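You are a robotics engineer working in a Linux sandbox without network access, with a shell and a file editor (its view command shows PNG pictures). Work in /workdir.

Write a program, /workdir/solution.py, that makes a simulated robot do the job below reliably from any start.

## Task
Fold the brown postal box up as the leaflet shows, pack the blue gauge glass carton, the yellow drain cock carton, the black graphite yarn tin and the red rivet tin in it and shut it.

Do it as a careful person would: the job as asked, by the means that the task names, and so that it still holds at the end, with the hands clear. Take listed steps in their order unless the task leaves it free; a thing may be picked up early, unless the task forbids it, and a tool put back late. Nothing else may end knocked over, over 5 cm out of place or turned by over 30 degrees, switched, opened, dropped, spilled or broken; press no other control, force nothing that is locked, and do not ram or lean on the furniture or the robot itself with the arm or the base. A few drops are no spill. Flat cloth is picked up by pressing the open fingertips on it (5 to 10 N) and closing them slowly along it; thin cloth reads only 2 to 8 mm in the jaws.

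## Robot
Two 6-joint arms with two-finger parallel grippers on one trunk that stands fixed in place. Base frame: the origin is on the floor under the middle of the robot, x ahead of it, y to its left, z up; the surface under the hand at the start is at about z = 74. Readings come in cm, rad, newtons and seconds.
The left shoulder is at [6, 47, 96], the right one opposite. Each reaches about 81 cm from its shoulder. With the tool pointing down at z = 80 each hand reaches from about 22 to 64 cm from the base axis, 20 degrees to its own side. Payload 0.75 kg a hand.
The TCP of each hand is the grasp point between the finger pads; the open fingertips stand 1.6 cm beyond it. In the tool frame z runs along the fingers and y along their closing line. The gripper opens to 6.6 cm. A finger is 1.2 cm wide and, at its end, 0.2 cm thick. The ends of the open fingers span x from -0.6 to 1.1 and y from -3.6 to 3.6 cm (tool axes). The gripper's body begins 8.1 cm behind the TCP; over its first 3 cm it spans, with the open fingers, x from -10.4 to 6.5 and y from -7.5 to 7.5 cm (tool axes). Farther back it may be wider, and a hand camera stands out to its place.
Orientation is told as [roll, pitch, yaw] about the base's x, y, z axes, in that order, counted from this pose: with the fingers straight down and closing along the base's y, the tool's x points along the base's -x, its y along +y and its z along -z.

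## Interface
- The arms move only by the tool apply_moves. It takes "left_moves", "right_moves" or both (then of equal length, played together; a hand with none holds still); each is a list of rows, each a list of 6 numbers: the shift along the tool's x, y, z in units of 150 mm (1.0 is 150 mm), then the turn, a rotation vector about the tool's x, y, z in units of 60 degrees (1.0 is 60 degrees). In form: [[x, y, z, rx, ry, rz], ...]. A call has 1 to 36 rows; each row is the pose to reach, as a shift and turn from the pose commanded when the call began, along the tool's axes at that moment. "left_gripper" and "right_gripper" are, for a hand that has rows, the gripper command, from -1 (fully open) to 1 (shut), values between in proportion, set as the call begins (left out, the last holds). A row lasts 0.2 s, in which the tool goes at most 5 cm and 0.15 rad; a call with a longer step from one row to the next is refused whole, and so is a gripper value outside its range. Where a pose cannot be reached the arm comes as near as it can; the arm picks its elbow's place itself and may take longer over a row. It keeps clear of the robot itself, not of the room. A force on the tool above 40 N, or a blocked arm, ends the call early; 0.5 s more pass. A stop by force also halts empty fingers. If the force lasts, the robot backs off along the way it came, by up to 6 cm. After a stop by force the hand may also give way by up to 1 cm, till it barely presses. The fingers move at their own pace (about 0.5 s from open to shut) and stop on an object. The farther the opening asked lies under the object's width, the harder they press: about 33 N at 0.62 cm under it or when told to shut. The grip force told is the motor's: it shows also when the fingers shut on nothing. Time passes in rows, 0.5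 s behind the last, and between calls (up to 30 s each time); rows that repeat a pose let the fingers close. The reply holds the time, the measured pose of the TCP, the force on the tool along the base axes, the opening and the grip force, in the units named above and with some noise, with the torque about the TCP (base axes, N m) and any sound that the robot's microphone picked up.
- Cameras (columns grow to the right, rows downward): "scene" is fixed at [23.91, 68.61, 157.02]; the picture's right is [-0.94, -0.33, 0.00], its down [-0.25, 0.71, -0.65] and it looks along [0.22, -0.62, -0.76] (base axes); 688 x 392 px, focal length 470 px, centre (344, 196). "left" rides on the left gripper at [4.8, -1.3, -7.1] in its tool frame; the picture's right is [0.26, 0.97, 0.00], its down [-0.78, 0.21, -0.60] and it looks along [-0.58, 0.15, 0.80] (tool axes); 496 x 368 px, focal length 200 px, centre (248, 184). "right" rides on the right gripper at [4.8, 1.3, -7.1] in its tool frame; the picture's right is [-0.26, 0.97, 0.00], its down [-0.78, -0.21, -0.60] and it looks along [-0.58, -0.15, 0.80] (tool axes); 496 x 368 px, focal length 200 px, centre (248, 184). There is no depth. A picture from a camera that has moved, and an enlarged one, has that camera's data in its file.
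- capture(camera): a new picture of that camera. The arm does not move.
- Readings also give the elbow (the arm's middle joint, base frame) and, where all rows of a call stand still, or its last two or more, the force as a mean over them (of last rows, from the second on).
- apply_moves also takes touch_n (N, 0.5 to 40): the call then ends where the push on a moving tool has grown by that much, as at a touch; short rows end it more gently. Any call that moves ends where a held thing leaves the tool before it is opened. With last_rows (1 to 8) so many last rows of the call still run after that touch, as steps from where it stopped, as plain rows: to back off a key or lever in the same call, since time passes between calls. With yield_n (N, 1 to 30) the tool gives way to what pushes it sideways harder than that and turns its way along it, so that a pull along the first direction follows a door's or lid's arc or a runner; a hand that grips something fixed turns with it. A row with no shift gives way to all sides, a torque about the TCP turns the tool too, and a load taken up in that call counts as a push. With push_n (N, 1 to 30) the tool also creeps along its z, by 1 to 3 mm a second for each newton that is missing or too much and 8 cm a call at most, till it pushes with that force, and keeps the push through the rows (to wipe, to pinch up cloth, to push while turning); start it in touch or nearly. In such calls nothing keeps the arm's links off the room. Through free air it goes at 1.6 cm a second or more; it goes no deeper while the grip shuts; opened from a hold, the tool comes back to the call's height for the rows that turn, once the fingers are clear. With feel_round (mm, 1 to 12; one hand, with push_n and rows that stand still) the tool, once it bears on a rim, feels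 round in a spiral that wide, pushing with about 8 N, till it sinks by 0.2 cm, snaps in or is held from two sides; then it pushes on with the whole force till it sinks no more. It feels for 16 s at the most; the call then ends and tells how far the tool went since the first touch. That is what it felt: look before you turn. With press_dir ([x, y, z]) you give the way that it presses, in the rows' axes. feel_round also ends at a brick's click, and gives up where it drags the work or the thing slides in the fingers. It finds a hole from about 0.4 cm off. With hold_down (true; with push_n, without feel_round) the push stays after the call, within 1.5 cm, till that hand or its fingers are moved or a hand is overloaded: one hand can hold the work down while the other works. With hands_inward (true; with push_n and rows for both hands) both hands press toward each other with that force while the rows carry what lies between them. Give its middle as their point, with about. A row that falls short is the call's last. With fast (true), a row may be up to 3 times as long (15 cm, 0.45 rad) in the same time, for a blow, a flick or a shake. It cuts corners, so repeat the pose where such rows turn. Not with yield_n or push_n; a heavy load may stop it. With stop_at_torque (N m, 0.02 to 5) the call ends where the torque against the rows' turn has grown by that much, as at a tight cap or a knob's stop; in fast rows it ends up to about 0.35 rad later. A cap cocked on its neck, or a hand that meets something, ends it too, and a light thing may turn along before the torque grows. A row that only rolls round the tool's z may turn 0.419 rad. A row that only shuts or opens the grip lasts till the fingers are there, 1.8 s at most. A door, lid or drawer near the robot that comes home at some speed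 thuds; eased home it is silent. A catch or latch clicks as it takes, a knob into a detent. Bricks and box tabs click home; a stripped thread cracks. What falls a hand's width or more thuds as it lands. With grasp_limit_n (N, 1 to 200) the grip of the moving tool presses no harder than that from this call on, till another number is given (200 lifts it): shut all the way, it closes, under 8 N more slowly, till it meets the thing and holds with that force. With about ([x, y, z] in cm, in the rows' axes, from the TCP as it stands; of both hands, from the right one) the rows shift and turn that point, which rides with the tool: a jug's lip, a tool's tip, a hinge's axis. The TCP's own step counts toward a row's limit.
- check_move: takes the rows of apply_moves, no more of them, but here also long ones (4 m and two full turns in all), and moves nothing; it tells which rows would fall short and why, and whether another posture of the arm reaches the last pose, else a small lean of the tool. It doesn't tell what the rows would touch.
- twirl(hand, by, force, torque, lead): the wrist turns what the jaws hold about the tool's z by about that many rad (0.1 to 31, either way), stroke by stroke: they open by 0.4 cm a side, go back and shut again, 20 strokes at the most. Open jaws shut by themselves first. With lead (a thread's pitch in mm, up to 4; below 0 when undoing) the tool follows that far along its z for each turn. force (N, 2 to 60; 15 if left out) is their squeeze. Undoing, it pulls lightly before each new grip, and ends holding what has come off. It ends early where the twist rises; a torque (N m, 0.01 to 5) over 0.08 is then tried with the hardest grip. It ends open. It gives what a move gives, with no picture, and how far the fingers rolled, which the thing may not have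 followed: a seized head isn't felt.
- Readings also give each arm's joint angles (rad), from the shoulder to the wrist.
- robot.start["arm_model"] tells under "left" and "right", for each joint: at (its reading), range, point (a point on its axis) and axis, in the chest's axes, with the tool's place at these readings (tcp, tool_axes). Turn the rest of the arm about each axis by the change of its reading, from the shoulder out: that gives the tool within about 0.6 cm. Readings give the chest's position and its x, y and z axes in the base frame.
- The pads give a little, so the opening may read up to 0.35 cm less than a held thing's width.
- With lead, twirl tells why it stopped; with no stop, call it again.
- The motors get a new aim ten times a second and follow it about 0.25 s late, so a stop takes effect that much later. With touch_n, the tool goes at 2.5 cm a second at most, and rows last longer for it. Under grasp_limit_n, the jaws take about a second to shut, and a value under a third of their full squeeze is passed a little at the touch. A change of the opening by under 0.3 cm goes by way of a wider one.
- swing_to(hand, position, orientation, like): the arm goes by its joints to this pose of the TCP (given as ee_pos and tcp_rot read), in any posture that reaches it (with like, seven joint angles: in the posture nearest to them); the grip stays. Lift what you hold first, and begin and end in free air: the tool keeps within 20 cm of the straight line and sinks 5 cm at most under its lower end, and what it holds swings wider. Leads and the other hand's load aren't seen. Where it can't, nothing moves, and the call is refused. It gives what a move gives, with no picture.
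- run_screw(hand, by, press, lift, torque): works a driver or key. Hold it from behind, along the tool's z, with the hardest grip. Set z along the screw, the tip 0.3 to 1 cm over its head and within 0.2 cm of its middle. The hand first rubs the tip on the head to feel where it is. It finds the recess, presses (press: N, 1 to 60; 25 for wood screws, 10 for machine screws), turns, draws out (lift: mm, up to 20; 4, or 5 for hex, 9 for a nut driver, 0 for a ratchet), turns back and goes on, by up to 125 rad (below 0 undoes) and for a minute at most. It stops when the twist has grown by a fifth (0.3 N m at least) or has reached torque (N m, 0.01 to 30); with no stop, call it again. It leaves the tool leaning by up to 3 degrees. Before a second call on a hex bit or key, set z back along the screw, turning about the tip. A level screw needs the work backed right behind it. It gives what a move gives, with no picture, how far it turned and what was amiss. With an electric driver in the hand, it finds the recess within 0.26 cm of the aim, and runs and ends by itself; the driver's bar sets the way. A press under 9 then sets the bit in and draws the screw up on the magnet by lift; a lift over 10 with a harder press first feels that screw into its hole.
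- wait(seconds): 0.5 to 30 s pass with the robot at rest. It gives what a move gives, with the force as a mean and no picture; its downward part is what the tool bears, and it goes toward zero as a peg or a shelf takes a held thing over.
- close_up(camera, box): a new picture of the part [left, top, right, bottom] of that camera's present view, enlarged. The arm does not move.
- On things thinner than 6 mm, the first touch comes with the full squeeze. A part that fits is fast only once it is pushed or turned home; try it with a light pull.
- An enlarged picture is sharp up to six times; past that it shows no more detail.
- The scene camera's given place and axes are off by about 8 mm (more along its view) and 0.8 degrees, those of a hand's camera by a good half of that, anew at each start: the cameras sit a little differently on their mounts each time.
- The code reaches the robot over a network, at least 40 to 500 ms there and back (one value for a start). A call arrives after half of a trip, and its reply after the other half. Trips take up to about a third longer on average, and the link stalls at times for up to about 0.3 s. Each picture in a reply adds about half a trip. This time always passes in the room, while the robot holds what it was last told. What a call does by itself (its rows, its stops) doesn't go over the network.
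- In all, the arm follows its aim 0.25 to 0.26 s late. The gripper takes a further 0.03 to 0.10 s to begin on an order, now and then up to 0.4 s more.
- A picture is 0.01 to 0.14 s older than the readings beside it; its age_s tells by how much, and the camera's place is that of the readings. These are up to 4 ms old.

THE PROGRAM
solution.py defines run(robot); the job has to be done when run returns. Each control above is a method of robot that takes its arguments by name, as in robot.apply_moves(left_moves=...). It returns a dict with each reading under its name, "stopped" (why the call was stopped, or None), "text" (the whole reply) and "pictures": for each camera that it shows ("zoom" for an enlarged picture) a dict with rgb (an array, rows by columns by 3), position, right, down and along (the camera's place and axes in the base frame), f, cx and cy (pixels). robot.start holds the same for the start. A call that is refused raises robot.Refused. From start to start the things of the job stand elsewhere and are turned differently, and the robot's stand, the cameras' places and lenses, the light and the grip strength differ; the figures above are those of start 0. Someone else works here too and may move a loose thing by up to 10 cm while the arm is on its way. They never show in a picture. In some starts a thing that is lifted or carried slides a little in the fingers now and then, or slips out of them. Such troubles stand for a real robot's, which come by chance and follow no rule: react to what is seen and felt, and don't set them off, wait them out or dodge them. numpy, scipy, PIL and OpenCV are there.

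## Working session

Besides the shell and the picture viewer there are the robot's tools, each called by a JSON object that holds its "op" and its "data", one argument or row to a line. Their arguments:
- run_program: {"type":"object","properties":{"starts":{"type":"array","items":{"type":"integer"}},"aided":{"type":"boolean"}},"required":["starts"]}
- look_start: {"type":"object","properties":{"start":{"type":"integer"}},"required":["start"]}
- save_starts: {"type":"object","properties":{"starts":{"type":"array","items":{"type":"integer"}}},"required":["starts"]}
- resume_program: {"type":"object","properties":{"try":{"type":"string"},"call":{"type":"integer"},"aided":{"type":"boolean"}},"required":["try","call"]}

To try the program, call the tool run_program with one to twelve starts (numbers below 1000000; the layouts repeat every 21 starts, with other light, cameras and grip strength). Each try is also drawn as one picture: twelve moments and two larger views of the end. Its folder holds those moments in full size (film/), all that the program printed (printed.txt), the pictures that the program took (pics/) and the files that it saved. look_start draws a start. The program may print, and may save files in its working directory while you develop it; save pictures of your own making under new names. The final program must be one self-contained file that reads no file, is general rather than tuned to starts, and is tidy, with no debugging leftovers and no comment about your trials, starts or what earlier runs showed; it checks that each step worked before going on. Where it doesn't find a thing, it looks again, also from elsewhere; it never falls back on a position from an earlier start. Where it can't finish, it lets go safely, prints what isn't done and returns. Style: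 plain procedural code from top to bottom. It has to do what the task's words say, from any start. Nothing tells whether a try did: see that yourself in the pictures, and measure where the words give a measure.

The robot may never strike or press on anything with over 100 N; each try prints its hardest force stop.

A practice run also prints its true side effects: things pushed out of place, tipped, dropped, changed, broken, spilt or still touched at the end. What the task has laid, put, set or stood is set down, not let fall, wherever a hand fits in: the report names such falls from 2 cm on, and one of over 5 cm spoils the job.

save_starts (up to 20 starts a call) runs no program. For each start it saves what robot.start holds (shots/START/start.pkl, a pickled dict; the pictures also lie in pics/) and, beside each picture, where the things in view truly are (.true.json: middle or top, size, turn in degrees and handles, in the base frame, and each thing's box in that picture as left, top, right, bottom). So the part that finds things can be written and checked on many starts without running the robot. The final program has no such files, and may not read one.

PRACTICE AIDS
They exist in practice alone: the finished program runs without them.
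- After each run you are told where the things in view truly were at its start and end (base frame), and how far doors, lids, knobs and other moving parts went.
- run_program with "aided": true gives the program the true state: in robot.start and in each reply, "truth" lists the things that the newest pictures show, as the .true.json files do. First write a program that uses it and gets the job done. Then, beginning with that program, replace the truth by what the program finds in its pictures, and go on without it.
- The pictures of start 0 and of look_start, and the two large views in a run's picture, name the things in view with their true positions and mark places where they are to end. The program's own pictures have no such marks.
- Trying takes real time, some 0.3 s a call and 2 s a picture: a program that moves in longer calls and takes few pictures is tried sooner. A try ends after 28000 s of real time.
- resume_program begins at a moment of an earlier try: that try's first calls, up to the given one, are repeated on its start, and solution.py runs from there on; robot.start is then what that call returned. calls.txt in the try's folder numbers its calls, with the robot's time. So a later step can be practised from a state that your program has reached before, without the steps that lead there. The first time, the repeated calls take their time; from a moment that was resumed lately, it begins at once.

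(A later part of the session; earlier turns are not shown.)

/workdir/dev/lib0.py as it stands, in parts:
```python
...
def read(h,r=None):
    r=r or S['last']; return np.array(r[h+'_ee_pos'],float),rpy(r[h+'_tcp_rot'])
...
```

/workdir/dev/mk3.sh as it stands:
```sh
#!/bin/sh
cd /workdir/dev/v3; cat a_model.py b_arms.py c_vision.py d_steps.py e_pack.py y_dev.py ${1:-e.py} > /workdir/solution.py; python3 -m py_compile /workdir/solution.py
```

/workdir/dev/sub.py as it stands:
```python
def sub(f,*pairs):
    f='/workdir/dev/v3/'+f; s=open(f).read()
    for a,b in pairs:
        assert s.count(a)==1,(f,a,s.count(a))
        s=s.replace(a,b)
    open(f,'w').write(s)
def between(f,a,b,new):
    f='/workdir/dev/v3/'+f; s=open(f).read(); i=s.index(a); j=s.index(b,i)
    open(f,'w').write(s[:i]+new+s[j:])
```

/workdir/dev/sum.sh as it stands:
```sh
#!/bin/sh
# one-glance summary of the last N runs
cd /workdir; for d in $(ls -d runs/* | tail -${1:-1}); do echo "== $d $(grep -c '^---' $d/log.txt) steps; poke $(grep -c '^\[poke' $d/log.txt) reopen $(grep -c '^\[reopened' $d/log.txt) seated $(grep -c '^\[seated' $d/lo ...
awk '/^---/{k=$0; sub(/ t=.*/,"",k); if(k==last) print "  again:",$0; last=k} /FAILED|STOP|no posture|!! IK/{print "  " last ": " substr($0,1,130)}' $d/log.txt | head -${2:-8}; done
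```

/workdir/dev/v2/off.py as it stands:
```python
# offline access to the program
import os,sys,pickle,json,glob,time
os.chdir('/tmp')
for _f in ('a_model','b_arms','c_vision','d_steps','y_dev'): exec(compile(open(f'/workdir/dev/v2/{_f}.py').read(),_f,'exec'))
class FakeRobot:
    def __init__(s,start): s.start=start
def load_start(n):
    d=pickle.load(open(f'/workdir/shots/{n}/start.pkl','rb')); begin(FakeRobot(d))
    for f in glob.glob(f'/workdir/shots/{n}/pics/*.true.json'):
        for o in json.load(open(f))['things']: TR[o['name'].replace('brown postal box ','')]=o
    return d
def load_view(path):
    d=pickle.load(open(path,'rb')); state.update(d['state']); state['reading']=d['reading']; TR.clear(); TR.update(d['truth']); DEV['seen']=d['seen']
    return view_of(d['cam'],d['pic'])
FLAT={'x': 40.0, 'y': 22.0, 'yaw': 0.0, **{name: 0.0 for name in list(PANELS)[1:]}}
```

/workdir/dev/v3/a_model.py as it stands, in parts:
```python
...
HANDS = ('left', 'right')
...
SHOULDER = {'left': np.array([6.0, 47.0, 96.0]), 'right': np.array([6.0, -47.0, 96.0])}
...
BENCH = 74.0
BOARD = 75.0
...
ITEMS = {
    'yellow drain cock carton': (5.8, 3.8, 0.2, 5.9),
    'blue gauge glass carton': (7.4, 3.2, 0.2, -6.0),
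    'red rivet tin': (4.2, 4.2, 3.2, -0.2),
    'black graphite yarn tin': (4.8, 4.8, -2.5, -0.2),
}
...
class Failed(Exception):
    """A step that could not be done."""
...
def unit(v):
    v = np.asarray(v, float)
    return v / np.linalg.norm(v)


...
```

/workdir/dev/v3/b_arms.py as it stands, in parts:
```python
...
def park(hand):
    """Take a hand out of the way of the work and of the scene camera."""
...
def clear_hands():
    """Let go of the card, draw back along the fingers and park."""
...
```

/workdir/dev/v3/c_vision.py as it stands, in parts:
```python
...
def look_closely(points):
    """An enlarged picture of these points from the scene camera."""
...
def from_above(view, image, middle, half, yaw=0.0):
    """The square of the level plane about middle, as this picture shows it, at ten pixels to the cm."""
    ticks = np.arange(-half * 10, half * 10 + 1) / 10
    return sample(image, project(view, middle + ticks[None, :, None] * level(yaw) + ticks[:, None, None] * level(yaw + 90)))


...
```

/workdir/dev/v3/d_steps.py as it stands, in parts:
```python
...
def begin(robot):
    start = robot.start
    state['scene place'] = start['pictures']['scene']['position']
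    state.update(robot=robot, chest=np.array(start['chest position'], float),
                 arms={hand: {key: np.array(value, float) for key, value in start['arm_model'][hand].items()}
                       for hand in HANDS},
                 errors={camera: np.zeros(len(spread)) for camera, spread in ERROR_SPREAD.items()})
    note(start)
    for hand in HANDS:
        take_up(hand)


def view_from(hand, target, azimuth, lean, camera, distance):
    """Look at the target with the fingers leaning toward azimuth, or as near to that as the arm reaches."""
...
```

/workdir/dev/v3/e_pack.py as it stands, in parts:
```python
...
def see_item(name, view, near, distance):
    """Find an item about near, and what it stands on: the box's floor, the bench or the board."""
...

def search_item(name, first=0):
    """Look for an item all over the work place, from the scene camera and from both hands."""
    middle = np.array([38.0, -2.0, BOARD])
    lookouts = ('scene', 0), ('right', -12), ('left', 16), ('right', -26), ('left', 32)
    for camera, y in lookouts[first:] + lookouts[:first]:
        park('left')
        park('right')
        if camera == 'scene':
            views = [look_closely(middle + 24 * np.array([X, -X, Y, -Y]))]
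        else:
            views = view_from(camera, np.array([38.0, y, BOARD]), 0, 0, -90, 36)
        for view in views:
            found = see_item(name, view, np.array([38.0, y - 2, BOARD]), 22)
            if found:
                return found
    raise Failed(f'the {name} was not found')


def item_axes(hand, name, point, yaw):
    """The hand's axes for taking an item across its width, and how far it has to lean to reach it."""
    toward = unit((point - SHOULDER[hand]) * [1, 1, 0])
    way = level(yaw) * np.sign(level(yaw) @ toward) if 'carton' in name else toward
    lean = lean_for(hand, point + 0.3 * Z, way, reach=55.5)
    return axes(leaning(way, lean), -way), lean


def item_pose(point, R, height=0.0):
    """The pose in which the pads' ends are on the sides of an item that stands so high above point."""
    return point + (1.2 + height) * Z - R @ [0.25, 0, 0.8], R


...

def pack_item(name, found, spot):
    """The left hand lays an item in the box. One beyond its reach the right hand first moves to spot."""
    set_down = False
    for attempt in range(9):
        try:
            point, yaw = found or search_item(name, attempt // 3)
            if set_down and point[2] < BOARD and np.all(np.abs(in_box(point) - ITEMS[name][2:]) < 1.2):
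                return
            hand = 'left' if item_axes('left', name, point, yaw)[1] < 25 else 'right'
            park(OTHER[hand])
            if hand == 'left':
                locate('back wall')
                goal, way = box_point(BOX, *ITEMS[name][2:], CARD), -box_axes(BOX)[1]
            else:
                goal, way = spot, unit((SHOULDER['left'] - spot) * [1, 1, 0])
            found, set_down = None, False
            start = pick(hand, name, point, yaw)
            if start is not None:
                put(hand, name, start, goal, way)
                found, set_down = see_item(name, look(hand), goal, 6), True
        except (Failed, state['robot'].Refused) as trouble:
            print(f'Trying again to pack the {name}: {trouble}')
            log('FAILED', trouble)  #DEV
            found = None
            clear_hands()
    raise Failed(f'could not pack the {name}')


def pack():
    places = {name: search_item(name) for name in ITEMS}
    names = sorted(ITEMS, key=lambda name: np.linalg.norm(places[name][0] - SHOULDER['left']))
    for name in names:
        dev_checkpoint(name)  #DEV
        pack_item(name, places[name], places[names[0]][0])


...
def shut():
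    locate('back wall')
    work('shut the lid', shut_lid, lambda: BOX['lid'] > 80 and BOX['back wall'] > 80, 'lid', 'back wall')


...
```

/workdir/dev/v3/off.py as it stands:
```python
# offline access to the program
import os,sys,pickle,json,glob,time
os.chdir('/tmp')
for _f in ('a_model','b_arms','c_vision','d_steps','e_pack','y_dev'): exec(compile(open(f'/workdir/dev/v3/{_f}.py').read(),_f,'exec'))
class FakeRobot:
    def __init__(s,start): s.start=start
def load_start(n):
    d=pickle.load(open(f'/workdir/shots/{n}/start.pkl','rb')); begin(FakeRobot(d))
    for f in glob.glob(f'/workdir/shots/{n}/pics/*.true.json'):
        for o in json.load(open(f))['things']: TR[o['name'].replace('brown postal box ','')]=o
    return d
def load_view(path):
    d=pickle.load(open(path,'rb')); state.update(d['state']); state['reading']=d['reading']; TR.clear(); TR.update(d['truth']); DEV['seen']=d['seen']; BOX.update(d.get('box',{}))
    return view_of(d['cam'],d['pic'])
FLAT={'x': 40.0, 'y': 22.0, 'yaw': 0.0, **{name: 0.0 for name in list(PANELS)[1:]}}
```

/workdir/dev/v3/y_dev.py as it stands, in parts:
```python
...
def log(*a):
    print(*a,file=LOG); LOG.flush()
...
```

```bash
cd /workdir; cat > /tmp/p.py <<'E'
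exec(open('/workdir/dev/sub.py').read())
between('e_pack.py','def search_item','def item_axes','''def search_item(name, first=0):
    """Look for an item all over the work place, from the scene camera and from both hands."""
    lookouts = ('scene', 36, -2), ('right', 36, -6), ('right', 36, -20), ('left', 38, 14), ('right', 44, -10), ('left', 36, 30)
    for camera, x, y in lookouts[first:] + lookouts[:first]:
        middle = np.array([x, y, BOARD])
        for hand in set(HANDS) - {camera}:
            park(hand)
        if camera == 'scene':
            views = [look_closely(middle + 24 * np.array([X, -X, Y, -Y]))]
        else:
            views = view_from(camera, middle + 6 * Y, 0, 0, -90, 32)
        for view in views:
            found = see_item(name, view, middle, 22)
            if found:
                return found
    raise Failed(f'the {name} was not found')


def free_spot():
    """A bare place on the board or on the bench that both hands reach."""
    views = view_from('right', np.array([33.0, 3.0, BOARD]), 0, 0, -90, 28)

    def merit(spot):
        bare = sum(from_above(view, view['card' if spot[2] == BOARD else 'bench'], spot, 4).mean() for view in views)
        return bare - sum(max(0, item_axes(hand, 'tin', spot, 0)[1] - 12) for hand in HANDS) / 50

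    return max((np.array([x, y, z]) for x in range(30, 39) for y in range(-8, 3) for z in (BOARD, BENCH)), key=merit)


''')
sub('e_pack.py',("def pack_item(name, found, spot):","def pack_item(name, found):"),("the right hand first moves to spot.","the right hand first moves nearer."),
("""                goal, way = spot, unit((SHOULDER['left'] - spot) * [1, 1, 0])
""","""                goal = free_spot()
                log('  spot', goal)  #DEV
                way = unit((SHOULDER['left'] - goal) * [1, 1, 0])
"""),
("""    names = sorted(ITEMS, key=lambda name: np.linalg.norm(places[name][0] - SHOULDER['left']))
    for name in names:
""","""    for name in sorted(ITEMS, key=lambda name: np.linalg.norm(places[name][0] - SHOULDER['left'])):
"""),("places[name], places[names[0]][0])","places[name])"),("for hand in set(HANDS) - {camera}:\n            park(hand)","for hand in HANDS:\n            if hand != camera:\n                park(hand)"))
E
python3 /tmp/p.py; cat > dev/v3/e.py <<'E'
RESUME='/workdir/runs/097_start15'
def body(robot):
    try:
        pack(); shut()
    except Failed as e: print(e)
    clear_hands()
E
sh dev/mk3.sh; grep -n "^--- \|pressed" runs/097_start15/log.txt | tail -3 | cut -c1-80; sed -n 314,320p runs/097_start15/calls.txt | cut -c1-100
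```

```text
93:--- press the front wall home t=572.5
94:[pressed] #313 t=580.1 box=[38.0, 14.8, 74.5] 90 tilt=3 ls=90 rs=89 lfe=90 rf
101:--- yellow drain cock carton t=587.3
314 581.7 s apply_moves
315 582.5 s swing_to
316 584.4 s swing_to
317 585.5 s wait
318 585.6 s capture
319 585.7 s close_up
320 587.3 s swing_to
```

```bash
cd /workdir; : > dev/v3/e.py; sh dev/mk3.sh
```

```text
(no output)
```

{"op": "run_program", "data": {
  "starts": [14,15,16,17,18,19],
  "aided": true
}}

```text
start 14: the program ran to its end; ended at 854 s after 486 calls; force stops 0; side effects: none; picture: runs/098_start14/film.png
truly, at the start (base frame, cm): brown postal box middle [35.3, 20.1, 74.1], turned -87.0 degrees; blue gauge glass carton middle [43.3, -5.8, 76.0], turned -86.0 degrees; brown postal box inside top [35.5, 20.1, 74.3], turned -87.0 degrees; yellow drain cock carton middle [31.6, -6.2, 76.0], turned -86.0 degrees; black graphite yarn tin middle [43.9, -15.0, 75.9], turned -86.0 degrees; red rivet tin middle [32.2, -15.3, 75.9], turned -86.0 degrees; order board middle [37.4, -10.0, 74.5], turned -86.0 degrees; brown postal box right side middle [36.0, 7.6, 74.1], turned to 0.0 degrees (shut 90.0, open 0.0); brown postal box front wall middle [25.3, 19.6, 74.1], turned to -0.0 degrees (shut 90.0, open 0.0); brown postal box right front ear middle [25.7, 7.0, 74.1], turned to -0.0 degrees (shut 90.0, open 0.0); brown postal box wall top middle [22.5, 19.4, 74.1], turned to -0.0 degrees (shut 90.0, open 0.0); brown postal box inner wall middle [19.8, 19.3, 74.1], turned to -0.0 degrees (shut 90.0, open 0.0); brown postal box back wall middle [45.4, 20.6, 74.1], turned to -0.0 degrees (shut 90.0, open 0.0); brown postal box right back ear middle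 [46.0, 8.1, 74.1], turned to 0.0 degrees (shut 90.0, open 0.0); brown postal box left side middle [34.7, 32.7, 74.1], turned to 0.0 degrees (shut 90.0, open 0.0); brown postal box left front ear middle [24.4, 32.1, 74.1], turned to -0.0 degrees (shut 90.0, open 0.0)
truly, at the end (base frame, cm): brown postal box middle [39.1, 15.1, 74.1], turned -2.0 degrees; brown postal box inside top [39.1, 15.3, 74.3], turned -2.0 degrees; order board middle [37.4, -10.0, 74.5], turned -86.0 degrees; brown postal box left back ear middle [31.9, 22.8, 76.6], turned to 89.4 degrees (shut 90.0, open 0.0); brown postal box left lid wing middle [29.3, 16.0, 77.0], turned to 87.7 degrees (shut 90.0, open 0.0); brown postal box left side middle [28.9, 15.5, 76.6], turned to 89.3 degrees (shut 90.0, open 0.0); brown postal box back wall middle [39.3, 22.9, 76.6], turned to 87.4 degrees (shut 90.0, open 0.0); brown postal box lid middle [39.1, 15.9, 78.8], turned to 93.5 degrees (shut 90.0, open 0.0); brown postal box left front ear middle [31.5, 8.1, 76.6], turned to 89.6 degrees (shut 90.0, open 0.0); brown postal box wall top middle [38.8, 7.8, 79.0], turned to 90.5 degrees (shut 90.0, open 0.0); red club t-shirt middle [49.9, -58.9, 74.2], its own corners (two of the hem, then the upper outer ends) [[26.3, -80.2, 74.2], [21.9, -44.0, 74.3], [59.2, -30.1, 74.3], [65.8, -84.6, 74.3]], the middle of its top edge [72.1, -56.2, 74.2], 100% lying open; brown postal box lid flap middle [38.8, 8.6, 76.7], turned to 86.1 degrees (shut 90.0, open 0.0); brown postal box inner wall middle [38.8, 8.2, 76.6], turned to 88.7 degrees (shut 90.0, open 0.0); brown postal box front wall middle [38.8, 7.5, 76.6], turned to 89.4 degrees (shut 90.0, open 0.0); brown postal box right lid wing middle [48.8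, 15.2, 77.0], turned to 87.7 degrees (shut 90.0, open 0.0); brown postal box right side middle [49.2, 14.8, 76.6], turned to 89.3 degrees (shut 90.0, open 0.0)
truly, parts that move: brown postal box right side turns from 90 (shut) to 0 (open) degrees: 0 at the start, -0.1 to 141.4 on the way, 89.3 at the end; brown postal box front wall turns from 90 (shut) to 0 (open) degrees: -0 at the start, -0 to 91.3 on the way, 89.4 at the end; brown postal box right front ear turns from 90 (shut) to 0 (open) degrees: -0 at the start, -8.9 to 157.3 on the way, 89.6 at the end; brown postal box wall top turns from 90 (shut) to 0 (open) degrees: -0 at the start, -0 to 97.7 on the way, 90.5 at the end; brown postal box inner wall turns from 90 (shut) to 0 (open) degrees: -0 at the start, -0 to 110.1 on the way, 88.7 at the end; brown postal box back wall turns from 90 (shut) to 0 (open) degrees: -0 at the start, -1.8 to 90.6 on the way, 87.4 at the end; brown postal box right back ear turns from 90 (shut) to 0 (open) degrees: 0 at the start, -8.9 to 156.1 on the way, 89.4 at the end; brown postal box left side turns from 90 (shut) to 0 (open) degrees: 0 at the start, 0 to 141.3 on the way, 89.3 at the end
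Trying again to pack the blue gauge glass carton: the blue gauge glass carton is not in the jaws

start 15: the program ran to its end; ended at 853 s after 497 calls; force stops 0; side effects: none; picture: runs/098_start15/film.png
truly, at the start (base frame, cm): brown postal box middle [41.7, 19.9, 74.1], turned -64.0 degrees; blue gauge glass carton middle [44.0, -9.9, 76.0], turned -70.0 degrees; brown postal box inside top [41.8, 20.0, 74.3], turned -64.0 degrees; yellow drain cock carton middle [32.9, -13.5, 76.0], turned -70.0 degrees; black graphite yarn tin middle [47.2, -18.6, 75.9], turned -70.0 degrees; red rivet tin middle [36.0, -22.2, 75.9], turned -70.0 degrees; order board middle [39.5, -15.6, 74.5], turned -70.0 degrees; brown postal box inner wall middle [27.7, 13.1, 74.1], turned to -0.0 degrees (shut 90.0, open 0.0); brown postal box wall top middle [30.1, 14.3, 74.1], turned to -0.0 degrees (shut 90.0, open 0.0); brown postal box front wall middle [32.6, 15.5, 74.1], turned to -0.0 degrees (shut 90.0, open 0.0); brown postal box right front ear middle [37.9, 4.2, 74.1], turned to -0.0 degrees (shut 90.0, open 0.0); brown postal box left front ear middle [27.0, 26.7, 74.1], turned to -0.0 degrees (shut 90.0, open 0.0); brown postal box right side middle [47.2, 8.6, 74.1], turned to 0.0 degrees (shut 90.0, open 0.0); brown postal box left side middle [36.2, 31.2, 74.1], turned to 0.0 degrees (shut 90.0, open 0.0); brown postal box back wall middle [50.7, 24.3, 74.1], turned to -0.0 degrees (shut 90.0, open 0.0); brown postal box right back ear middle [56.2, 13.0, 74.1], turned to 0.0 degrees (shut 90.0, open 0.0)
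truly, at the end (base frame, cm): brown postal box middle [37.5, 14.9, 74.1], turned -1.0 degrees; order board middle [39.5, -15.6, 74.5], turned -70.0 degrees; brown postal box left lid wing middle [27.7, 15.5, 77.1], turned to 87.7 degrees (shut 90.0, open 0.0); brown postal box left side middle [27.3, 15.0, 76.6], turned to 89.3 degrees (shut 90.0, open 0.0); brown postal box back wall middle [37.6, 22.6, 76.6], turned to 87.3 degrees (shut 90.0, open 0.0); brown postal box lid middle [37.5, 15.6, 78.9], turned to 92.7 degrees (shut 90.0, open 0.0); brown postal box left front ear middle [30.1, 7.7, 76.6], turned to 89.6 degrees (shut 90.0, open 0.0); brown postal box wall top middle [37.3, 7.5, 78.9], turned to 91.2 degrees (shut 90.0, open 0.0); brown postal box lid flap middle [37.4, 8.4, 77.0], turned to 86.8 degrees (shut 90.0, open 0.0); brown postal box inner wall middle [37.3, 7.9, 76.6], turned to 88.0 degrees (shut 90.0, open 0.0); brown postal box front wall middle [37.3, 7.2, 76.6], turned to 89.4 degrees (shut 90.0, open 0.0); brown postal box right lid wing middle [47.2, 15.1, 77.1], turned to 87.7 degrees (shut 90.0, open 0.0); brown postal box right side middle [47.6, 14.7, 76.6], turned to 89.3 degrees (shut 90.0, open 0.0)
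truly, parts that move: brown postal box inner wall turns from 90 (shut) to 0 (open) degrees: -0 at the start, -0 to 109.7 on the way, 88 at the end; brown postal box wall top turns from 90 (shut) to 0 (open) degrees: -0 at the start, -0 to 98.1 on the way, 91.2 at the end; brown postal box front wall turns from 90 (shut) to 0 (open) degrees: -0 at the start, -0 to 91.3 on the way, 89.4 at the end; brown postal box right front ear turns from 90 (shut) to 0 (open) degrees: -0 at the start, -6.4 to 159.1 on the way, 89.6 at the end; brown postal box left front ear turns from 90 (shut) to 0 (open) degrees: -0 at the start, -7.2 to 158.7 on the way, 89.6 at the end; brown postal box right side turns from 90 (shut) to 0 (open) degrees: 0 at the start, -0.1 to 139.6 on the way, 89.3 at the end; brown postal box left side turns from 90 (shut) to 0 (open) degrees: 0 at the start, 0 to 140.2 on the way, 89.3 at the end; brown postal box back wall turns from 90 (shut) to 0 (open) degrees: -0 at the start, -1.5 to 90.6 on the way, 87.3 at the end

start 16: the program ran to its end; ended at 890 s after 478 calls; force stops 0; side effects: none; picture: runs/098_start16/film.png
truly, at the start (base frame, cm): brown postal box middle [41.6, 20.6, 74.1], turned -72.0 degrees; blue gauge glass carton middle [46.0, -2.8, 76.0], turned -89.0 degrees; brown postal box inside top [41.7, 20.6, 74.3], turned -72.0 degrees; yellow drain cock carton middle [34.3, -2.5, 76.0], turned -89.0 degrees; black graphite yarn tin middle [46.1, -12.0, 75.9], turned -89.0 degrees; red rivet tin middle [34.3, -11.7, 75.9], turned -89.0 degrees; brown postal box front wall middle [32.0, 17.5, 74.1], turned to -0.0 degrees (shut 90.0, open 0.0); brown postal box wall top middle [29.4, 16.6, 74.1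], turned to -0.0 degrees (shut 90.0, open 0.0); brown postal box inner wall middle [26.8, 15.8, 74.1], turned to -0.0 degrees (shut 90.0, open 0.0); brown postal box left front ear middle [28.0, 29.4, 74.1], turned to -0.0 degrees (shut 90.0, open 0.0); brown postal box left side middle [37.7, 32.5, 74.1], turned to 0.0 degrees (shut 90.0, open 0.0); order board middle [39.8, -6.6, 74.5], turned -89.0 degrees; brown postal box right front ear middle [35.7, 5.5, 74.1], turned to -0.0 degrees (shut 90.0, open 0.0); brown postal box right side middle [45.4, 8.6, 74.1], turned to 0.0 degrees (shut 90.0, open 0.0); brown postal box back wall middle [51.2, 23.7, 74.1], turned to -0.0 degrees (shut 90.0, open 0.0); brown postal box left back ear middle [47.3, 35.6, 74.1], turned to 0.0 degrees (shut 90.0, open 0.0)
truly, at the end (base frame, cm): brown postal box middle [37.7, 15.0, 74.1], turned -1.0 degrees; order board middle [39.8, -6.6, 74.5], turned -89.0 degrees; brown postal box left lid wing middle [27.9, 15.5, 77.2], turned to 87.7 degrees (shut 90.0, open 0.0); brown postal box left side middle [27.5, 15.1, 76.6], turned to 89.3 degrees (shut 90.0, open 0.0); brown postal box back wall middle [37.8, 22.7, 76.6], turned to 87.3 degrees (shut 90.0, open 0.0); brown postal box lid middle [37.7, 15.7, 79.0], turned to 92.3 degrees (shut 90.0, open 0.0); brown postal box wall top middle [37.6, 7.6, 78.9], turned to 91.3 degrees (shut 90.0, open 0.0); red club t-shirt middle [54.9, -53.9, 74.2], its own corners (two of the hem, then the upper outer ends) [[31.3, -75.2, 74.2], [26.9, -39.0, 74.3], [64.2, -25.1, 74.3], [70.8, -79.6, 74.3]], the middle of its top edge [77.1, -51.2, 74.2], 100% lying open; brown postal box lid flap middle [37.6, 8.5, 77.1], turned to 87.3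 degrees (shut 90.0, open 0.0); brown postal box inner wall middle [37.6, 8.0, 76.6], turned to 87.8 degrees (shut 90.0, open 0.0); brown postal box front wall middle [37.5, 7.3, 76.6], turned to 89.4 degrees (shut 90.0, open 0.0); brown postal box right lid wing middle [47.4, 15.2, 77.2], turned to 87.7 degrees (shut 90.0, open 0.0); brown postal box right side middle [47.8, 14.8, 76.6], turned to 89.3 degrees (shut 90.0, open 0.0)
truly, parts that move: brown postal box front wall turns from 90 (shut) to 0 (open) degrees: -0 at the start, -0 to 91.3 on the way, 89.4 at the end; brown postal box wall top turns from 90 (shut) to 0 (open) degrees: -0 at the start, -0 to 95.8 on the way, 91.3 at the end; brown postal box inner wall turns from 90 (shut) to 0 (open) degrees: -0 at the start, -0 to 109.2 on the way, 87.8 at the end; brown postal box left front ear turns from 90 (shut) to 0 (open) degrees: -0 at the start, -7 to 158.5 on the way, 89.6 at the end; brown postal box left side turns from 90 (shut) to 0 (open) degrees: 0 at the start, 0 to 140.1 on the way, 89.3 at the end; brown postal box right front ear turns from 90 (shut) to 0 (open) degrees: -0 at the start, -6.7 to 158.6 on the way, 89.6 at the end; brown postal box right side turns from 90 (shut) to 0 (open) degrees: 0 at the start, -0.1 to 139.8 on the way, 89.3 at the end; brown postal box back wall turns from 90 (shut) to 0 (open) degrees: -0 at the start, -1.6 to 90.6 on the way, 87.3 at the end

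start 17: the program ran to its end; ended at 799 s after 462 calls; force stops 0; side effects: none; picture: runs/098_start17/film.png
truly, at the start (base frame, cm): brown postal box middle [40.8, 22.4, 74.1], turned -80.0 degrees; blue gauge glass carton middle [41.1, -3.5, 76.0], turned -82.0 degrees; brown postal box inside top [40.9, 22.4, 74.3], turned -80.0 degrees; yellow drain cock carton middle [29.4, -4.9, 76.0], turned -82.0 degrees; black graphite yarn tin middle [42.4, -12.6, 75.9], turned -82.0 degrees; red rivet tin middle [30.8, -14.0, 75.9], turned -82.0 degrees; brown postal box front wall middle [30.8, 20.7, 74.1], turned to -0.0 degrees (shut 90.0, open 0.0); brown postal box wall top middle [28.1, 20.2, 74.1], turned to -0.0 degrees (shut 90.0, open 0.0); order board middle [35.5, -8.2, 74.5], turned -82.0 degrees; brown postal box inner wall middle [25.5, 19.7, 74.1], turned to -0.0 degrees (shut 90.0, open 0.0); brown postal box right side middle [42.9, 10.0, 74.1], turned to 0.0 degrees (shut 90.0, open 0.0); brown postal box right front ear middle [32.8, 8.3, 74.1], turned to -0.0 degrees (shut 90.0, open 0.0); brown postal box left side middle [38.6, 34.8, 74.1], turned to 0.0 degrees (shut 90.0, open 0.0); brown postal box left front ear middle [28.5, 33.0, 74.1], turned to -0.0 degrees (shut 90.0, open 0.0); brown postal box back wall middle [50.7, 24.2, 74.1], turned to -0.0 degrees (shut 90.0, open 0.0); brown postal box right back ear middle [52.8, 11.8, 74.1], turned to 0.0 degrees (shut 90.0, open 0.0)
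truly, at the end (base frame, cm): brown postal box middle [39.2, 15.4, 74.1], turned -5.0 degrees; order board middle [35.5, -8.2, 74.5], turned -82.0 degrees; brown postal box left back ear middle [32.3, 23.3, 76.6], turned to 89.7 degrees (shut 90.0, open 0.0); brown postal box left lid wing middle [29.5, 16.6, 77.1], turned to 87.7 degrees (shut 90.0, open 0.0); brown postal box left side middle [29.1, 16.2, 76.6], turned to 89.2 degrees (shut 90.0, open 0.0); brown postal box lid middle [39.3, 16.1, 78.9], turned to 92.7 degrees (shut 90.0, open 0.0); brown postal box back wall middle [39.8, 23.1, 76.6], turned to 87.6 degrees (shut 90.0, open 0.0); brown postal box left front ear middle [31.4, 8.7, 76.6], turned to 89.6 degrees (shut 90.0, open 0.0); brown postal box wall top middle [38.6, 8.1, 79.0], turned to 89.3 degrees (shut 90.0, open 0.0); red club t-shirt middle [49.9, -58.9, 74.2], its own corners (two of the hem, then the upper outer ends) [[26.3, -80.2, 74.2], [21.9, -44.0, 74.3], [59.2, -30.1, 74.3], [65.8, -84.6, 74.3]], the middle of its top edge [72.1, -56.2, 74.2], 100% lying open; brown postal box lid flap middle [38.7, 8.9, 76.9], turned to 86.9 degrees (shut 90.0, open 0.0); brown postal box inner wall middle [38.7, 8.4, 76.6], turned to 89.8 degrees (shut 90.0, open 0.0); brown postal box front wall middle [38.6, 7.7, 76.6], turned to 89.4 degrees (shut 90.0, open 0.0); brown postal box right lid wing middle [49.0, 15.0, 77.1], turned to 87.7 degrees (shut 90.0, open 0.0); brown postal box right side middle [49.4, 14.6, 76.6], turned to 89.2 degrees (shut 90.0, open 0.0)
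truly, parts that move: brown postal box front wall turns from 90 (shut) to 0 (open) degrees: -0 at the start, -0 to 91.3 on the way, 89.4 at the end; brown postal box wall top turns from 90 (shut) to 0 (open) degrees: -0 at the start, -0 to 98.2 on the way, 89.3 at the end; brown postal box inner wall turns from 90 (shut) to 0 (open) degrees: -0 at the start, -0 to 110.3 on the way, 89.8 at the end; brown postal box right side turns from 90 (shut) to 0 (open) degrees: 0 at the start, -0.1 to 140.8 on the way, 89.2 at the end; brown postal box right front ear turns from 90 (shut) to 0 (open) degrees: -0 at the start, -8.2 to 157.6 on the way, 89.6 at the end; brown postal box left side turns from 90 (shut) to 0 (open) degrees: 0 at the start, 0 to 141.4 on the way, 89.2 at the end; brown postal box left front ear turns from 90 (shut) to 0 (open) degrees: -0 at the start, -9.4 to 156.7 on the way, 89.6 at the end; brown postal box back wall turns from 90 (shut) to 0 (open) degrees: -0 at the start, -1.9 to 90.6 on the way, 87.6 at the end

start 18: the program ran to its end; ended at 924 s after 496 calls; force stops 0; side effects: none; picture: runs/098_start18/film.png
truly, at the start (base frame, cm): brown postal box middle [35.0, 19.5, 74.1], turned -86.0 degrees; blue gauge glass carton middle [41.1, -11.1, 76.0], turned -75.0 degrees; brown postal box inside top [35.2, 19.5, 74.3], turned -86.0 degrees; yellow drain cock carton middle [29.6, -13.7, 76.0], turned -75.0 degrees; black graphite yarn tin middle [43.4, -20.0, 75.9], turned -75.0 degrees; red rivet tin middle [32.0, -22.6, 75.9], turned -75.0 degrees; brown postal box right side middle [35.9, 7.0, 74.1], turned to 0.0 degrees (shut 90.0, open 0.0); brown postal box right front ear middle [25.7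, 6.3, 74.1], turned to -0.0 degrees (shut 90.0, open 0.0); brown postal box front wall middle [25.0, 18.8, 74.1], turned to -0.0 degrees (shut 90.0, open 0.0); brown postal box right back ear middle [45.9, 7.7, 74.1], turned to 0.0 degrees (shut 90.0, open 0.0); brown postal box wall top middle [22.3, 18.6, 74.1], turned to -0.0 degrees (shut 90.0, open 0.0); brown postal box back wall middle [45.1, 20.2, 74.1], turned to -0.0 degrees (shut 90.0, open 0.0); brown postal box inner wall middle [19.6, 18.4, 74.1], turned to -0.0 degrees (shut 90.0, open 0.0); order board middle [36.0, -16.4, 74.5], turned -75.0 degrees; brown postal box left side middle [34.2, 32.0, 74.1], turned to 0.0 degrees (shut 90.0, open 0.0); brown postal box right lid wing middle [55.7, 9.4, 74.1], turned to 0.0 degrees (shut 90.0, open 0.0)
truly, at the end (base frame, cm): brown postal box middle [38.7, 15.6, 74.1], turned -3.0 degrees; order board middle [36.0, -16.4, 74.5], turned -75.0 degrees; brown postal box left back ear middle [31.7, 23.4, 76.6], turned to 89.4 degrees (shut 90.0, open 0.0); brown postal box left lid wing middle [29.0, 16.6, 77.1], turned to 87.7 degrees (shut 90.0, open 0.0); brown postal box left side middle [28.6, 16.2, 76.6], turned to 89.3 degrees (shut 90.0, open 0.0); brown postal box lid middle [38.8, 16.4, 78.9], turned to 92.8 degrees (shut 90.0, open 0.0); brown postal box back wall middle [39.2, 23.4, 76.6], turned to 87.3 degrees (shut 90.0, open 0.0); brown postal box left front ear middle [31.1, 8.7, 76.6], turned to 89.6 degrees (shut 90.0, open 0.0); brown postal box wall top middle [38.3, 8.3, 78.9], turned to 91.5 degrees (shut 90.0, open 0.0); brown postal box lid flap middle [38.4, 9.1, 76.9], turned to 86.8 degrees (shut 90.0, open 0.0); brown postal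 box inner wall middle [38.3, 8.7, 76.6], turned to 87.7 degrees (shut 90.0, open 0.0); brown postal box front wall middle [38.3, 8.0, 76.6], turned to 89.4 degrees (shut 90.0, open 0.0); brown postal box right lid wing middle [48.5, 15.5, 77.1], turned to 87.7 degrees (shut 90.0, open 0.0); brown postal box right side middle [48.9, 15.1, 76.6], turned to 89.3 degrees (shut 90.0, open 0.0); red club t-shirt middle [49.9, -63.9, 74.2], its own corners (two of the hem, then the upper outer ends) [[26.3, -85.2, 74.2], [21.9, -49.0, 74.3], [59.2, -35.1, 74.3], [65.8, -89.6, 74.3]], the middle of its top edge [72.1, -61.2, 74.2], 100% lying open
truly, parts that move: brown postal box right side turns from 90 (shut) to 0 (open) degrees: 0 at the start, -0.1 to 141.1 on the way, 89.3 at the end; brown postal box right front ear turns from 90 (shut) to 0 (open) degrees: -0 at the start, -8.6 to 158.4 on the way, 89.6 at the end; brown postal box front wall turns from 90 (shut) to 0 (open) degrees: -0 at the start, -0 to 91.3 on the way, 89.4 at the end; brown postal box right back ear turns from 90 (shut) to 0 (open) degrees: 0 at the start, -8.5 to 156.2 on the way, 89.4 at the end; brown postal box wall top turns from 90 (shut) to 0 (open) degrees: -0 at the start, -0 to 97.7 on the way, 91.5 at the end; brown postal box back wall turns from 90 (shut) to 0 (open) degrees: -0 at the start, -1.8 to 90.6 on the way, 87.3 at the end; brown postal box inner wall turns from 90 (shut) to 0 (open) degrees: -0 at the start, -0 to 109.6 on the way, 87.7 at the end; brown postal box left side turns from 90 (shut) to 0 (open) degrees: 0 at the start, 0 to 141.5 on the way, 89.3 at the end

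start 19: the program ran to its end; ended at 918 s after 527 calls; force stops 0; side effects: none; picture: runs/098_start19/film.png
truly, at the start (base frame, cm): brown postal box middle [35.9, 16.7, 74.1], turned -78.0 degrees; blue gauge glass carton middle [43.2, -13.4, 76.0], turned -103.0 degrees; brown postal box inside top [36.0, 16.7, 74.3], turned -78.0 degrees; yellow drain cock carton middle [31.9, -10.4, 76.0], turned -103.0 degrees; black graphite yarn tin middle [41.2, -22.4, 75.9], turned -103.0 degrees; red rivet tin middle [29.8, -19.4, 75.9], turned -103.0 degrees; brown postal box front wall middle [26.0, 14.7, 74.1], turned to -0.0 degrees (shut 90.0, open 0.0); brown postal box right side middle [38.4, 4.4, 74.1], turned to 0.0 degrees (shut 90.0, open 0.0); brown postal box wall top middle [23.3, 14.1, 74.1], turned to -0.0 degrees (shut 90.0, open 0.0); brown postal box right front ear middle [28.4, 2.3, 74.1], turned to -0.0 degrees (shut 90.0, open 0.0); brown postal box inner wall middle [20.7, 13.6, 74.1], turned to -0.0 degrees (shut 90.0, open 0.0); brown postal box back wall middle [45.7, 18.7, 74.1], turned to -0.0 degrees (shut 90.0, open 0.0); order board middle [36.3, -15.7, 74.5], turned -103.0 degrees; brown postal box right back ear middle [48.2, 6.4, 74.1], turned to 0.0 degrees (shut 90.0, open 0.0); brown postal box left side middle [33.3, 29.0, 74.1], turned to 0.0 degrees (shut 90.0, open 0.0); brown postal box left front ear middle [23.3, 26.9, 74.1], turned to -0.0 degrees (shut 90.0, open 0.0)
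truly, at the end (base frame, cm): brown postal box middle [38.5, 15.2, 74.1], turned -1.0 degrees; brown postal box inside top [38.5, 15.4, 74.3], turned -1.0 degrees; order board middle [36.3, -15.7, 74.5], turned -103.0 degrees; brown postal box left back ear middle [31.1, 22.7, 76.6], turned to 89.4 degrees (shut 90.0, open 0.0); brown postal box left lid wing middle [28.7, 15.8, 77.0], turned to 87.7 degrees (shut 90.0, open 0.0); brown postal box left side middle [28.3, 15.4, 76.6], turned to 89.3 degrees (shut 90.0, open 0.0); brown postal box back wall middle [38.6, 23.0, 76.6], turned to 87.4 degrees (shut 90.0, open 0.0); brown postal box lid middle [38.5, 15.9, 78.8], turned to 93.5 degrees (shut 90.0, open 0.0); brown postal box left front ear middle [31.0, 8.0, 76.6], turned to 89.6 degrees (shut 90.0, open 0.0); brown postal box wall top middle [38.3, 7.8, 79.0], turned to 90.4 degrees (shut 90.0, open 0.0); brown postal box lid flap middle [38.3, 8.7, 76.7], turned to 86.2 degrees (shut 90.0, open 0.0); brown postal box inner wall middle [38.3, 8.2, 76.6], turned to 88.7 degrees (shut 90.0, open 0.0); brown postal box front wall middle [38.3, 7.5, 76.6], turned to 89.4 degrees (shut 90.0, open 0.0); brown postal box right lid wing middle [48.2, 15.4, 77.0], turned to 87.7 degrees (shut 90.0, open 0.0); brown postal box right side middle [48.6, 15.0, 76.6], turned to 89.3 degrees (shut 90.0, open 0.0); red club t-shirt middle [49.9, -63.9, 74.2], its own corners (two of the hem, then the upper outer ends) [[26.3, -85.2, 74.2], [21.9, -49.0, 74.3], [59.2, -35.1, 74.3], [65.8, -89.6, 74.3]], the middle of its top edge [72.1, -61.2, 74.2], 100% lying open
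truly, parts that move: brown postal box front wall turns from 90 (shut) to 0 (open) degrees: -0 at the start, -0 to 91.3 on the way, 89.4 at the end; brown postal box right side turns from 90 (shut) to 0 (open) degrees: 0 at the start, -0.1 to 139.9 on the way, 89.3 at the end; brown postal box wall top turns from 90 (shut) to 0 (open) degrees: -0 at the start, -0 to 97.6 on the way, 90.4 at the end; brown postal box right front ear turns from 90 (shut) to 0 (open) degrees: -0 at the start, -6.7 to 157 on the way, 89.6 at the end; brown postal box inner wall turns from 90 (shut) to 0 (open) degrees: -0 at the start, -0 to 110.6 on the way, 88.7 at the end; brown postal box back wall turns from 90 (shut) to 0 (open) degrees: -0 at the start, -1.9 to 90.6 on the way, 87.4 at the end; brown postal box right back ear turns from 90 (shut) to 0 (open) degrees: 0 at the start, -6.7 to 156.6 on the way, 89.4 at the end; brown postal box left side turns from 90 (shut) to 0 (open) degrees: 0 at the start, 0 to 140.1 on the way, 89.3 at the end
Trying again to pack the yellow drain cock carton: the yellow drain cock carton is not in the jaws
```

```bash
cd /workdir; sh dev/sum.sh 6 | grep -v "left back ear"; grep -h "spot" runs/098*/log.txt | tr '\n' ' '
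```

```text
== runs/098_start14 20 steps; poke 1 reopen 1 seated 2 end 853.9 real=749
  --- blue gauge glass carton: FAILED the blue gauge glass carton is not in the jaws
== runs/098_start15 20 steps; poke 1 reopen 1 seated 1 end 853.4 real=758
== runs/098_start16 20 steps; poke 1 reopen 0 seated 1 end 889.4 real=764
== runs/098_start17 20 steps; poke 1 reopen 1 seated 3 end 798.5 real=712
== runs/098_start18 20 steps; poke 1 reopen 0 seated 2 end 924.1 real=787
== runs/098_start19 20 steps; poke 1 reopen 2 seated 2 end 917.7 real=782
  --- yellow drain cock carton: FAILED the yellow drain cock carton is not in the jaws
  spot [34. -6. 75.]   spot [34. -6. 75.]   spot [34. -6. 75.]   spot [30.  1. 74.]   spot [30.  1. 74.]   spot [30.  1. 74.]   spot [30.  1. 74.]   spot [33. -4. 75.]   spot [33. -4. 75.]   spot [33. -4. 75.]   spot [37. -4. 75.]   spot [37. -4. 75.]   spot [30.  2. 74.]   spot [30.  2. 74.]   spot [30.  2. 74.]   spot [30.  2. 74.]   spot [30.  1. 74.]   spot [30.  1. 74.]   spot [30.  0. 74.]   spot [30.  0. 74.] 
```

```bash
cd /workdir; for s in 14 19; do grep -B4 -A3 FAILED runs/098_start$s/log.txt | sed 's/box=.*|/|/' | cut -c1-130; echo; done; grep -h "item#.*err" runs/09[3-8]*/log.txt | wc -l
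```

```text
  spot [34. -6. 75.]
   item#68 blue right 0.62 [42.8 -5.4 75. ] 95 err=[-0.5  0.4  0. ] 1
   item#69 blue right 0.75 [42.8 -5.3 75. ] 95 err=[-0.5  0.5  0. ] 1
[picked blue gauge glass carton] #358 t=650.5 | r off=[-0.1  0.1 -0.3] trim=[0.  0.2 0.1] F=[-8. -9.  2.] w=0.0
FAILED the blue gauge glass carton is not in the jaws
   item#70 blue scene 0.00 [36. -2. 75.] 90 err=[-0.7  4.1  0. ] -3
   item#71 blue right 0.64 [36.1 -5.8 75. ] 95 err=[-0.6  0.3  0. ] 2
   seen#73 37.9 15.8 88.3 297/1 err=-0.7,0.0,0.1 bw=30/31

   seen#68 38.5 15.8 89.3 289/3 err=-0.1,0.1,0.3 bw=32/31
   item#69 yellow left 0.66 [29.9  0.8 74. ] 115 err=[ 0.  -0.2  0. ] -1
   item#70 yellow left 0.78 [29.9  0.8 74. ] 115 err=[ 0.  -0.2  0. ] -1
[picked yellow drain cock carton] #366 t=663.8 | l off=[-0.1 -0.1 -0.1] trim=[-0.1 -0.1  0.1] F=[-6. 11.  3.] w=0.01
FAILED the yellow drain cock carton is not in the jaws
   item#71 yellow scene 0.67 [38.7  1.4 75. ] 115 err=[-0.2  0.8  1. ] -1
   seen#73 38.5 15.8 89.3 279/2 err=-0.1,0.1,0.3 bw=32/31
   item#74 yellow left 0.63 [38.8  0.4 74. ] 115 err=[-0.1 -0.2  0. ] -1

545
```

View /workdir/runs/098_start16/film.png

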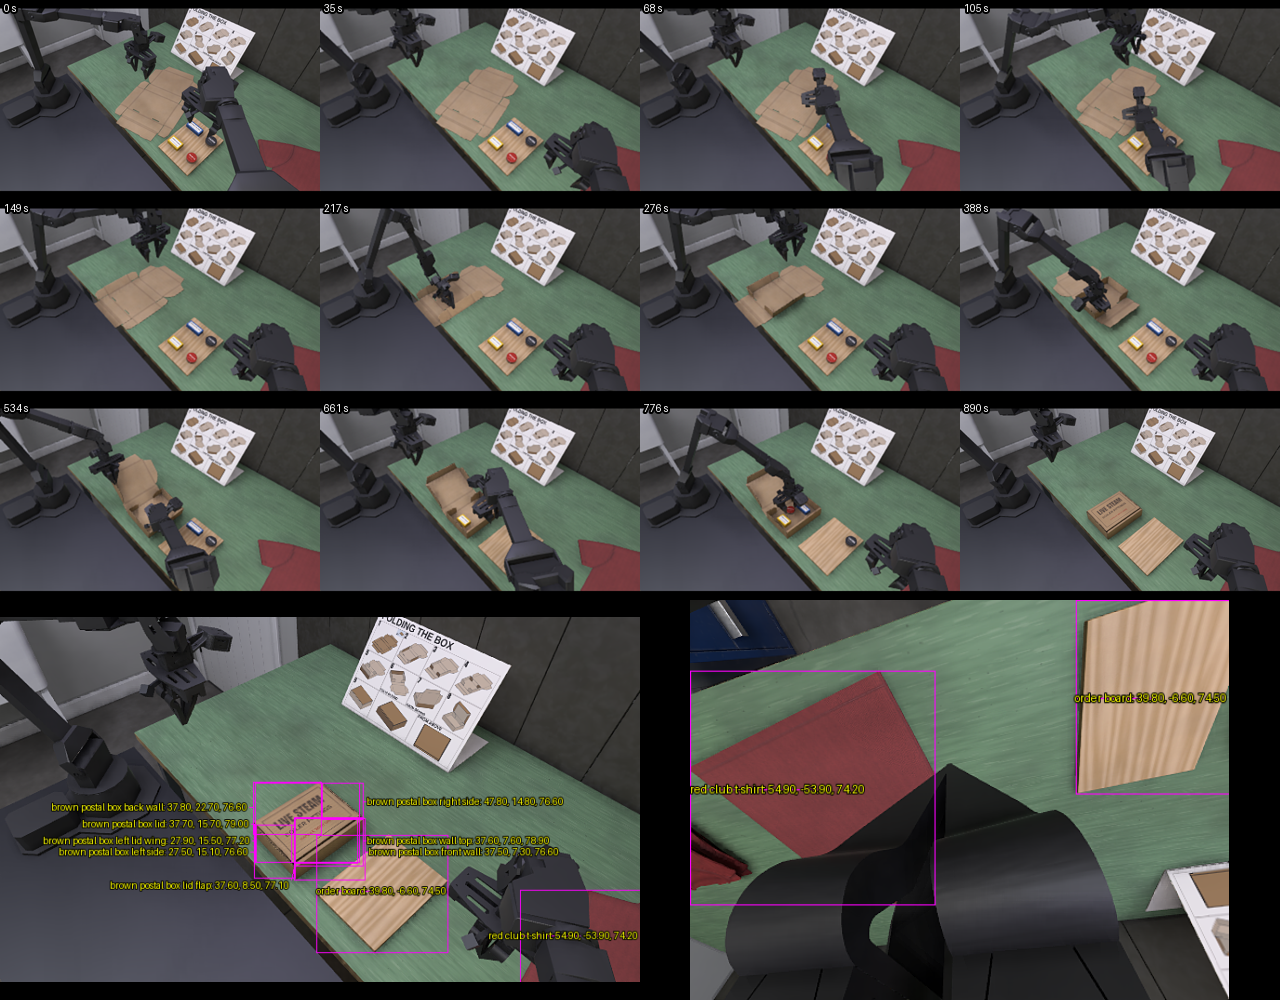

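```bash
cd /workdir; cat > /tmp/o.py <<'E'
exec(open('/workdir/dev/v3/off.py').read())
for n in range(20):
    load_start(n); s=''
    for name in ('blue gauge glass carton','yellow drain cock carton','black graphite yarn tin','red rivet tin'):
        if name in TR:
            o=TR[name]; s+=f" {name[:4]} {np.array(o['centre'][:2])} {item_axes('left',name,np.array([*o['centre'][:2],75]),o['yaw'])[1]:.0f}"
    b=TR['order board']; print(n,b['centre'][:2],b['yaw'],b.get('size'),s); TR.clear()
E
python3 /tmp/o.py
```

```text
0 [36.9, -13.3] -85.0 [17.0, 23.0, 1.0]  blue [42.8 -9. ] 40 yell [31.1 -9.5] 19 blac [ 43.6 -18.1] 65 red  [ 31.9 -18.7] 46
1 [35.0, -10.1] -73.0 [17.0, 23.0, 1.0]  blue [39.8 -4.6] 18 yell [28.5 -7.7] 10 blac [ 42.5 -13.4] 46 red  [ 31.2 -16.5] 37
2 [38.0, -4.4] -92.0 [17.0, 23.0, 1.0]  blue [44.3 -0.8] 22 yell [32.6  0. ] 0 blac [ 44. -10.] 38 red  [32.3 -9.2] 18
3 [35.5, -6.3] -89.0 [17.0, 23.0, 1.0]  blue [41.6 -2.4] 19 yell [29.9 -2.2] 0 blac [ 41.7 -11.6] 38 red  [ 30.  -11.4] 21
4 [36.7, -16.4] -88.0 [17.0, 23.0, 1.0]  blue [ 42.8 -12.4] 59 yell [ 31.1 -12.4] 27 blac [ 43.1 -21.6] 65 red  [ 31.4 -21.6] 59
5 [36.4, -9.0] -94.0 [17.0, 23.0, 1.0]  blue [42.9 -5.6] 34 yell [31.2 -4.4] 6 blac [ 42.2 -14.8] 50 red  [ 30.6 -13.5] 28
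6 [37.9, -14.8] -88.0 [17.0, 23.0, 1.0]  blue [ 43.9 -10.7] 54 yell [ 32.2 -10.8] 24 blac [ 44.3 -19.9] 65 red  [ 32.6 -20. ] 53
7 [37.7, -9.7] -84.0 [17.0, 23.0, 1.0]  blue [43.5 -5.2] 29 yell [31.8 -6.1] 11 blac [ 44.5 -14.4] 55 red  [ 32.8 -15.3] 36
8 [36.2, -11.2] -74.0 [17.0, 23.0, 1.0]  blue [41.1 -5.8] 23 yell [29.8 -8.7] 14 blac [ 43.7 -14.6] 54 red  [ 32.3 -17.5] 42
9 [37.0, -7.7] -100.0 [17.0, 23.0, 1.0]  blue [43.7 -5. ] 41 yell [32.3 -2.7] 3 blac [ 42.2 -14.1] 48 red  [ 30.7 -11.7] 23
10 [37.6, -5.9] -82.0 [17.0, 23.0, 1.0]  blue [43.2 -1.3] 18 yell [31.6 -2.5] 1 blac [ 44.5 -10.4] 40 red  [ 32.9 -11.6] 25
11 [36.0, -11.9] -88.0 [17.0, 23.0, 1.0]  blue [42.  -7.9] 36 yell [30.3 -8. ] 14 blac [ 42.4 -17.1] 64 red  [ 30.7 -17.2] 39
12 [39.5, -6.7] -86.0 [17.0, 23.0, 1.0]  blue [45.4 -2.5] 27 yell [33.7 -2.9] 5 blac [ 46.1 -11.6] 48 red  [ 34.4 -12. ] 28
13 [35.4, -11.2] -91.0 [17.0, 23.0, 1.0]  blue [41.7 -7.5] 35 yell [30.  -6.9] 11 blac [ 41.5 -16.7] 58 red  [ 29.8 -16.1] 34
14 [37.4, -10.0] -86.0 [17.0, 23.0, 1.0]  blue [43.3 -5.8] 31 yell [31.6 -6.2] 11 blac [ 43.9 -15. ] 56 red  [ 32.2 -15.3] 35
15 [39.5, -15.6] -70.0 [17.0, 23.0, 1.0]  blue [44.  -9.9] 39 yell [ 32.9 -13.5] 30 blac [ 47.2 -18.6] 65 red  [ 36.  -22.2] 65
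16 [39.8, -6.6] -89.0 [17.0, 23.0, 1.0]  blue [46.  -2.8] 32 yell [34.3 -2.5] 5 blac [ 46.1 -12. ] 49 red  [ 34.3 -11.7] 27
17 [35.5, -8.2] -82.0 [17.0, 23.0, 1.0]  blue [41.1 -3.5] 19 yell [29.4 -4.9] 4 blac [ 42.4 -12.6] 43 red  [ 30.8 -14. ] 29
18 [36.0, -16.4] -75.0 [17.0, 23.0, 1.0]  blue [ 41.1 -11.1] 38 yell [ 29.6 -13.7] 27 blac [ 43.4 -20. ] 65 red  [ 32.  -22.6] 65
19 [36.3, -15.7] -103.0 [17.0, 23.0, 1.0]  blue [ 43.2 -13.4] 65 yell [ 31.9 -10.4] 28 blac [ 41.2 -22.4] 65 red  [ 29.8 -19.4] 46
```

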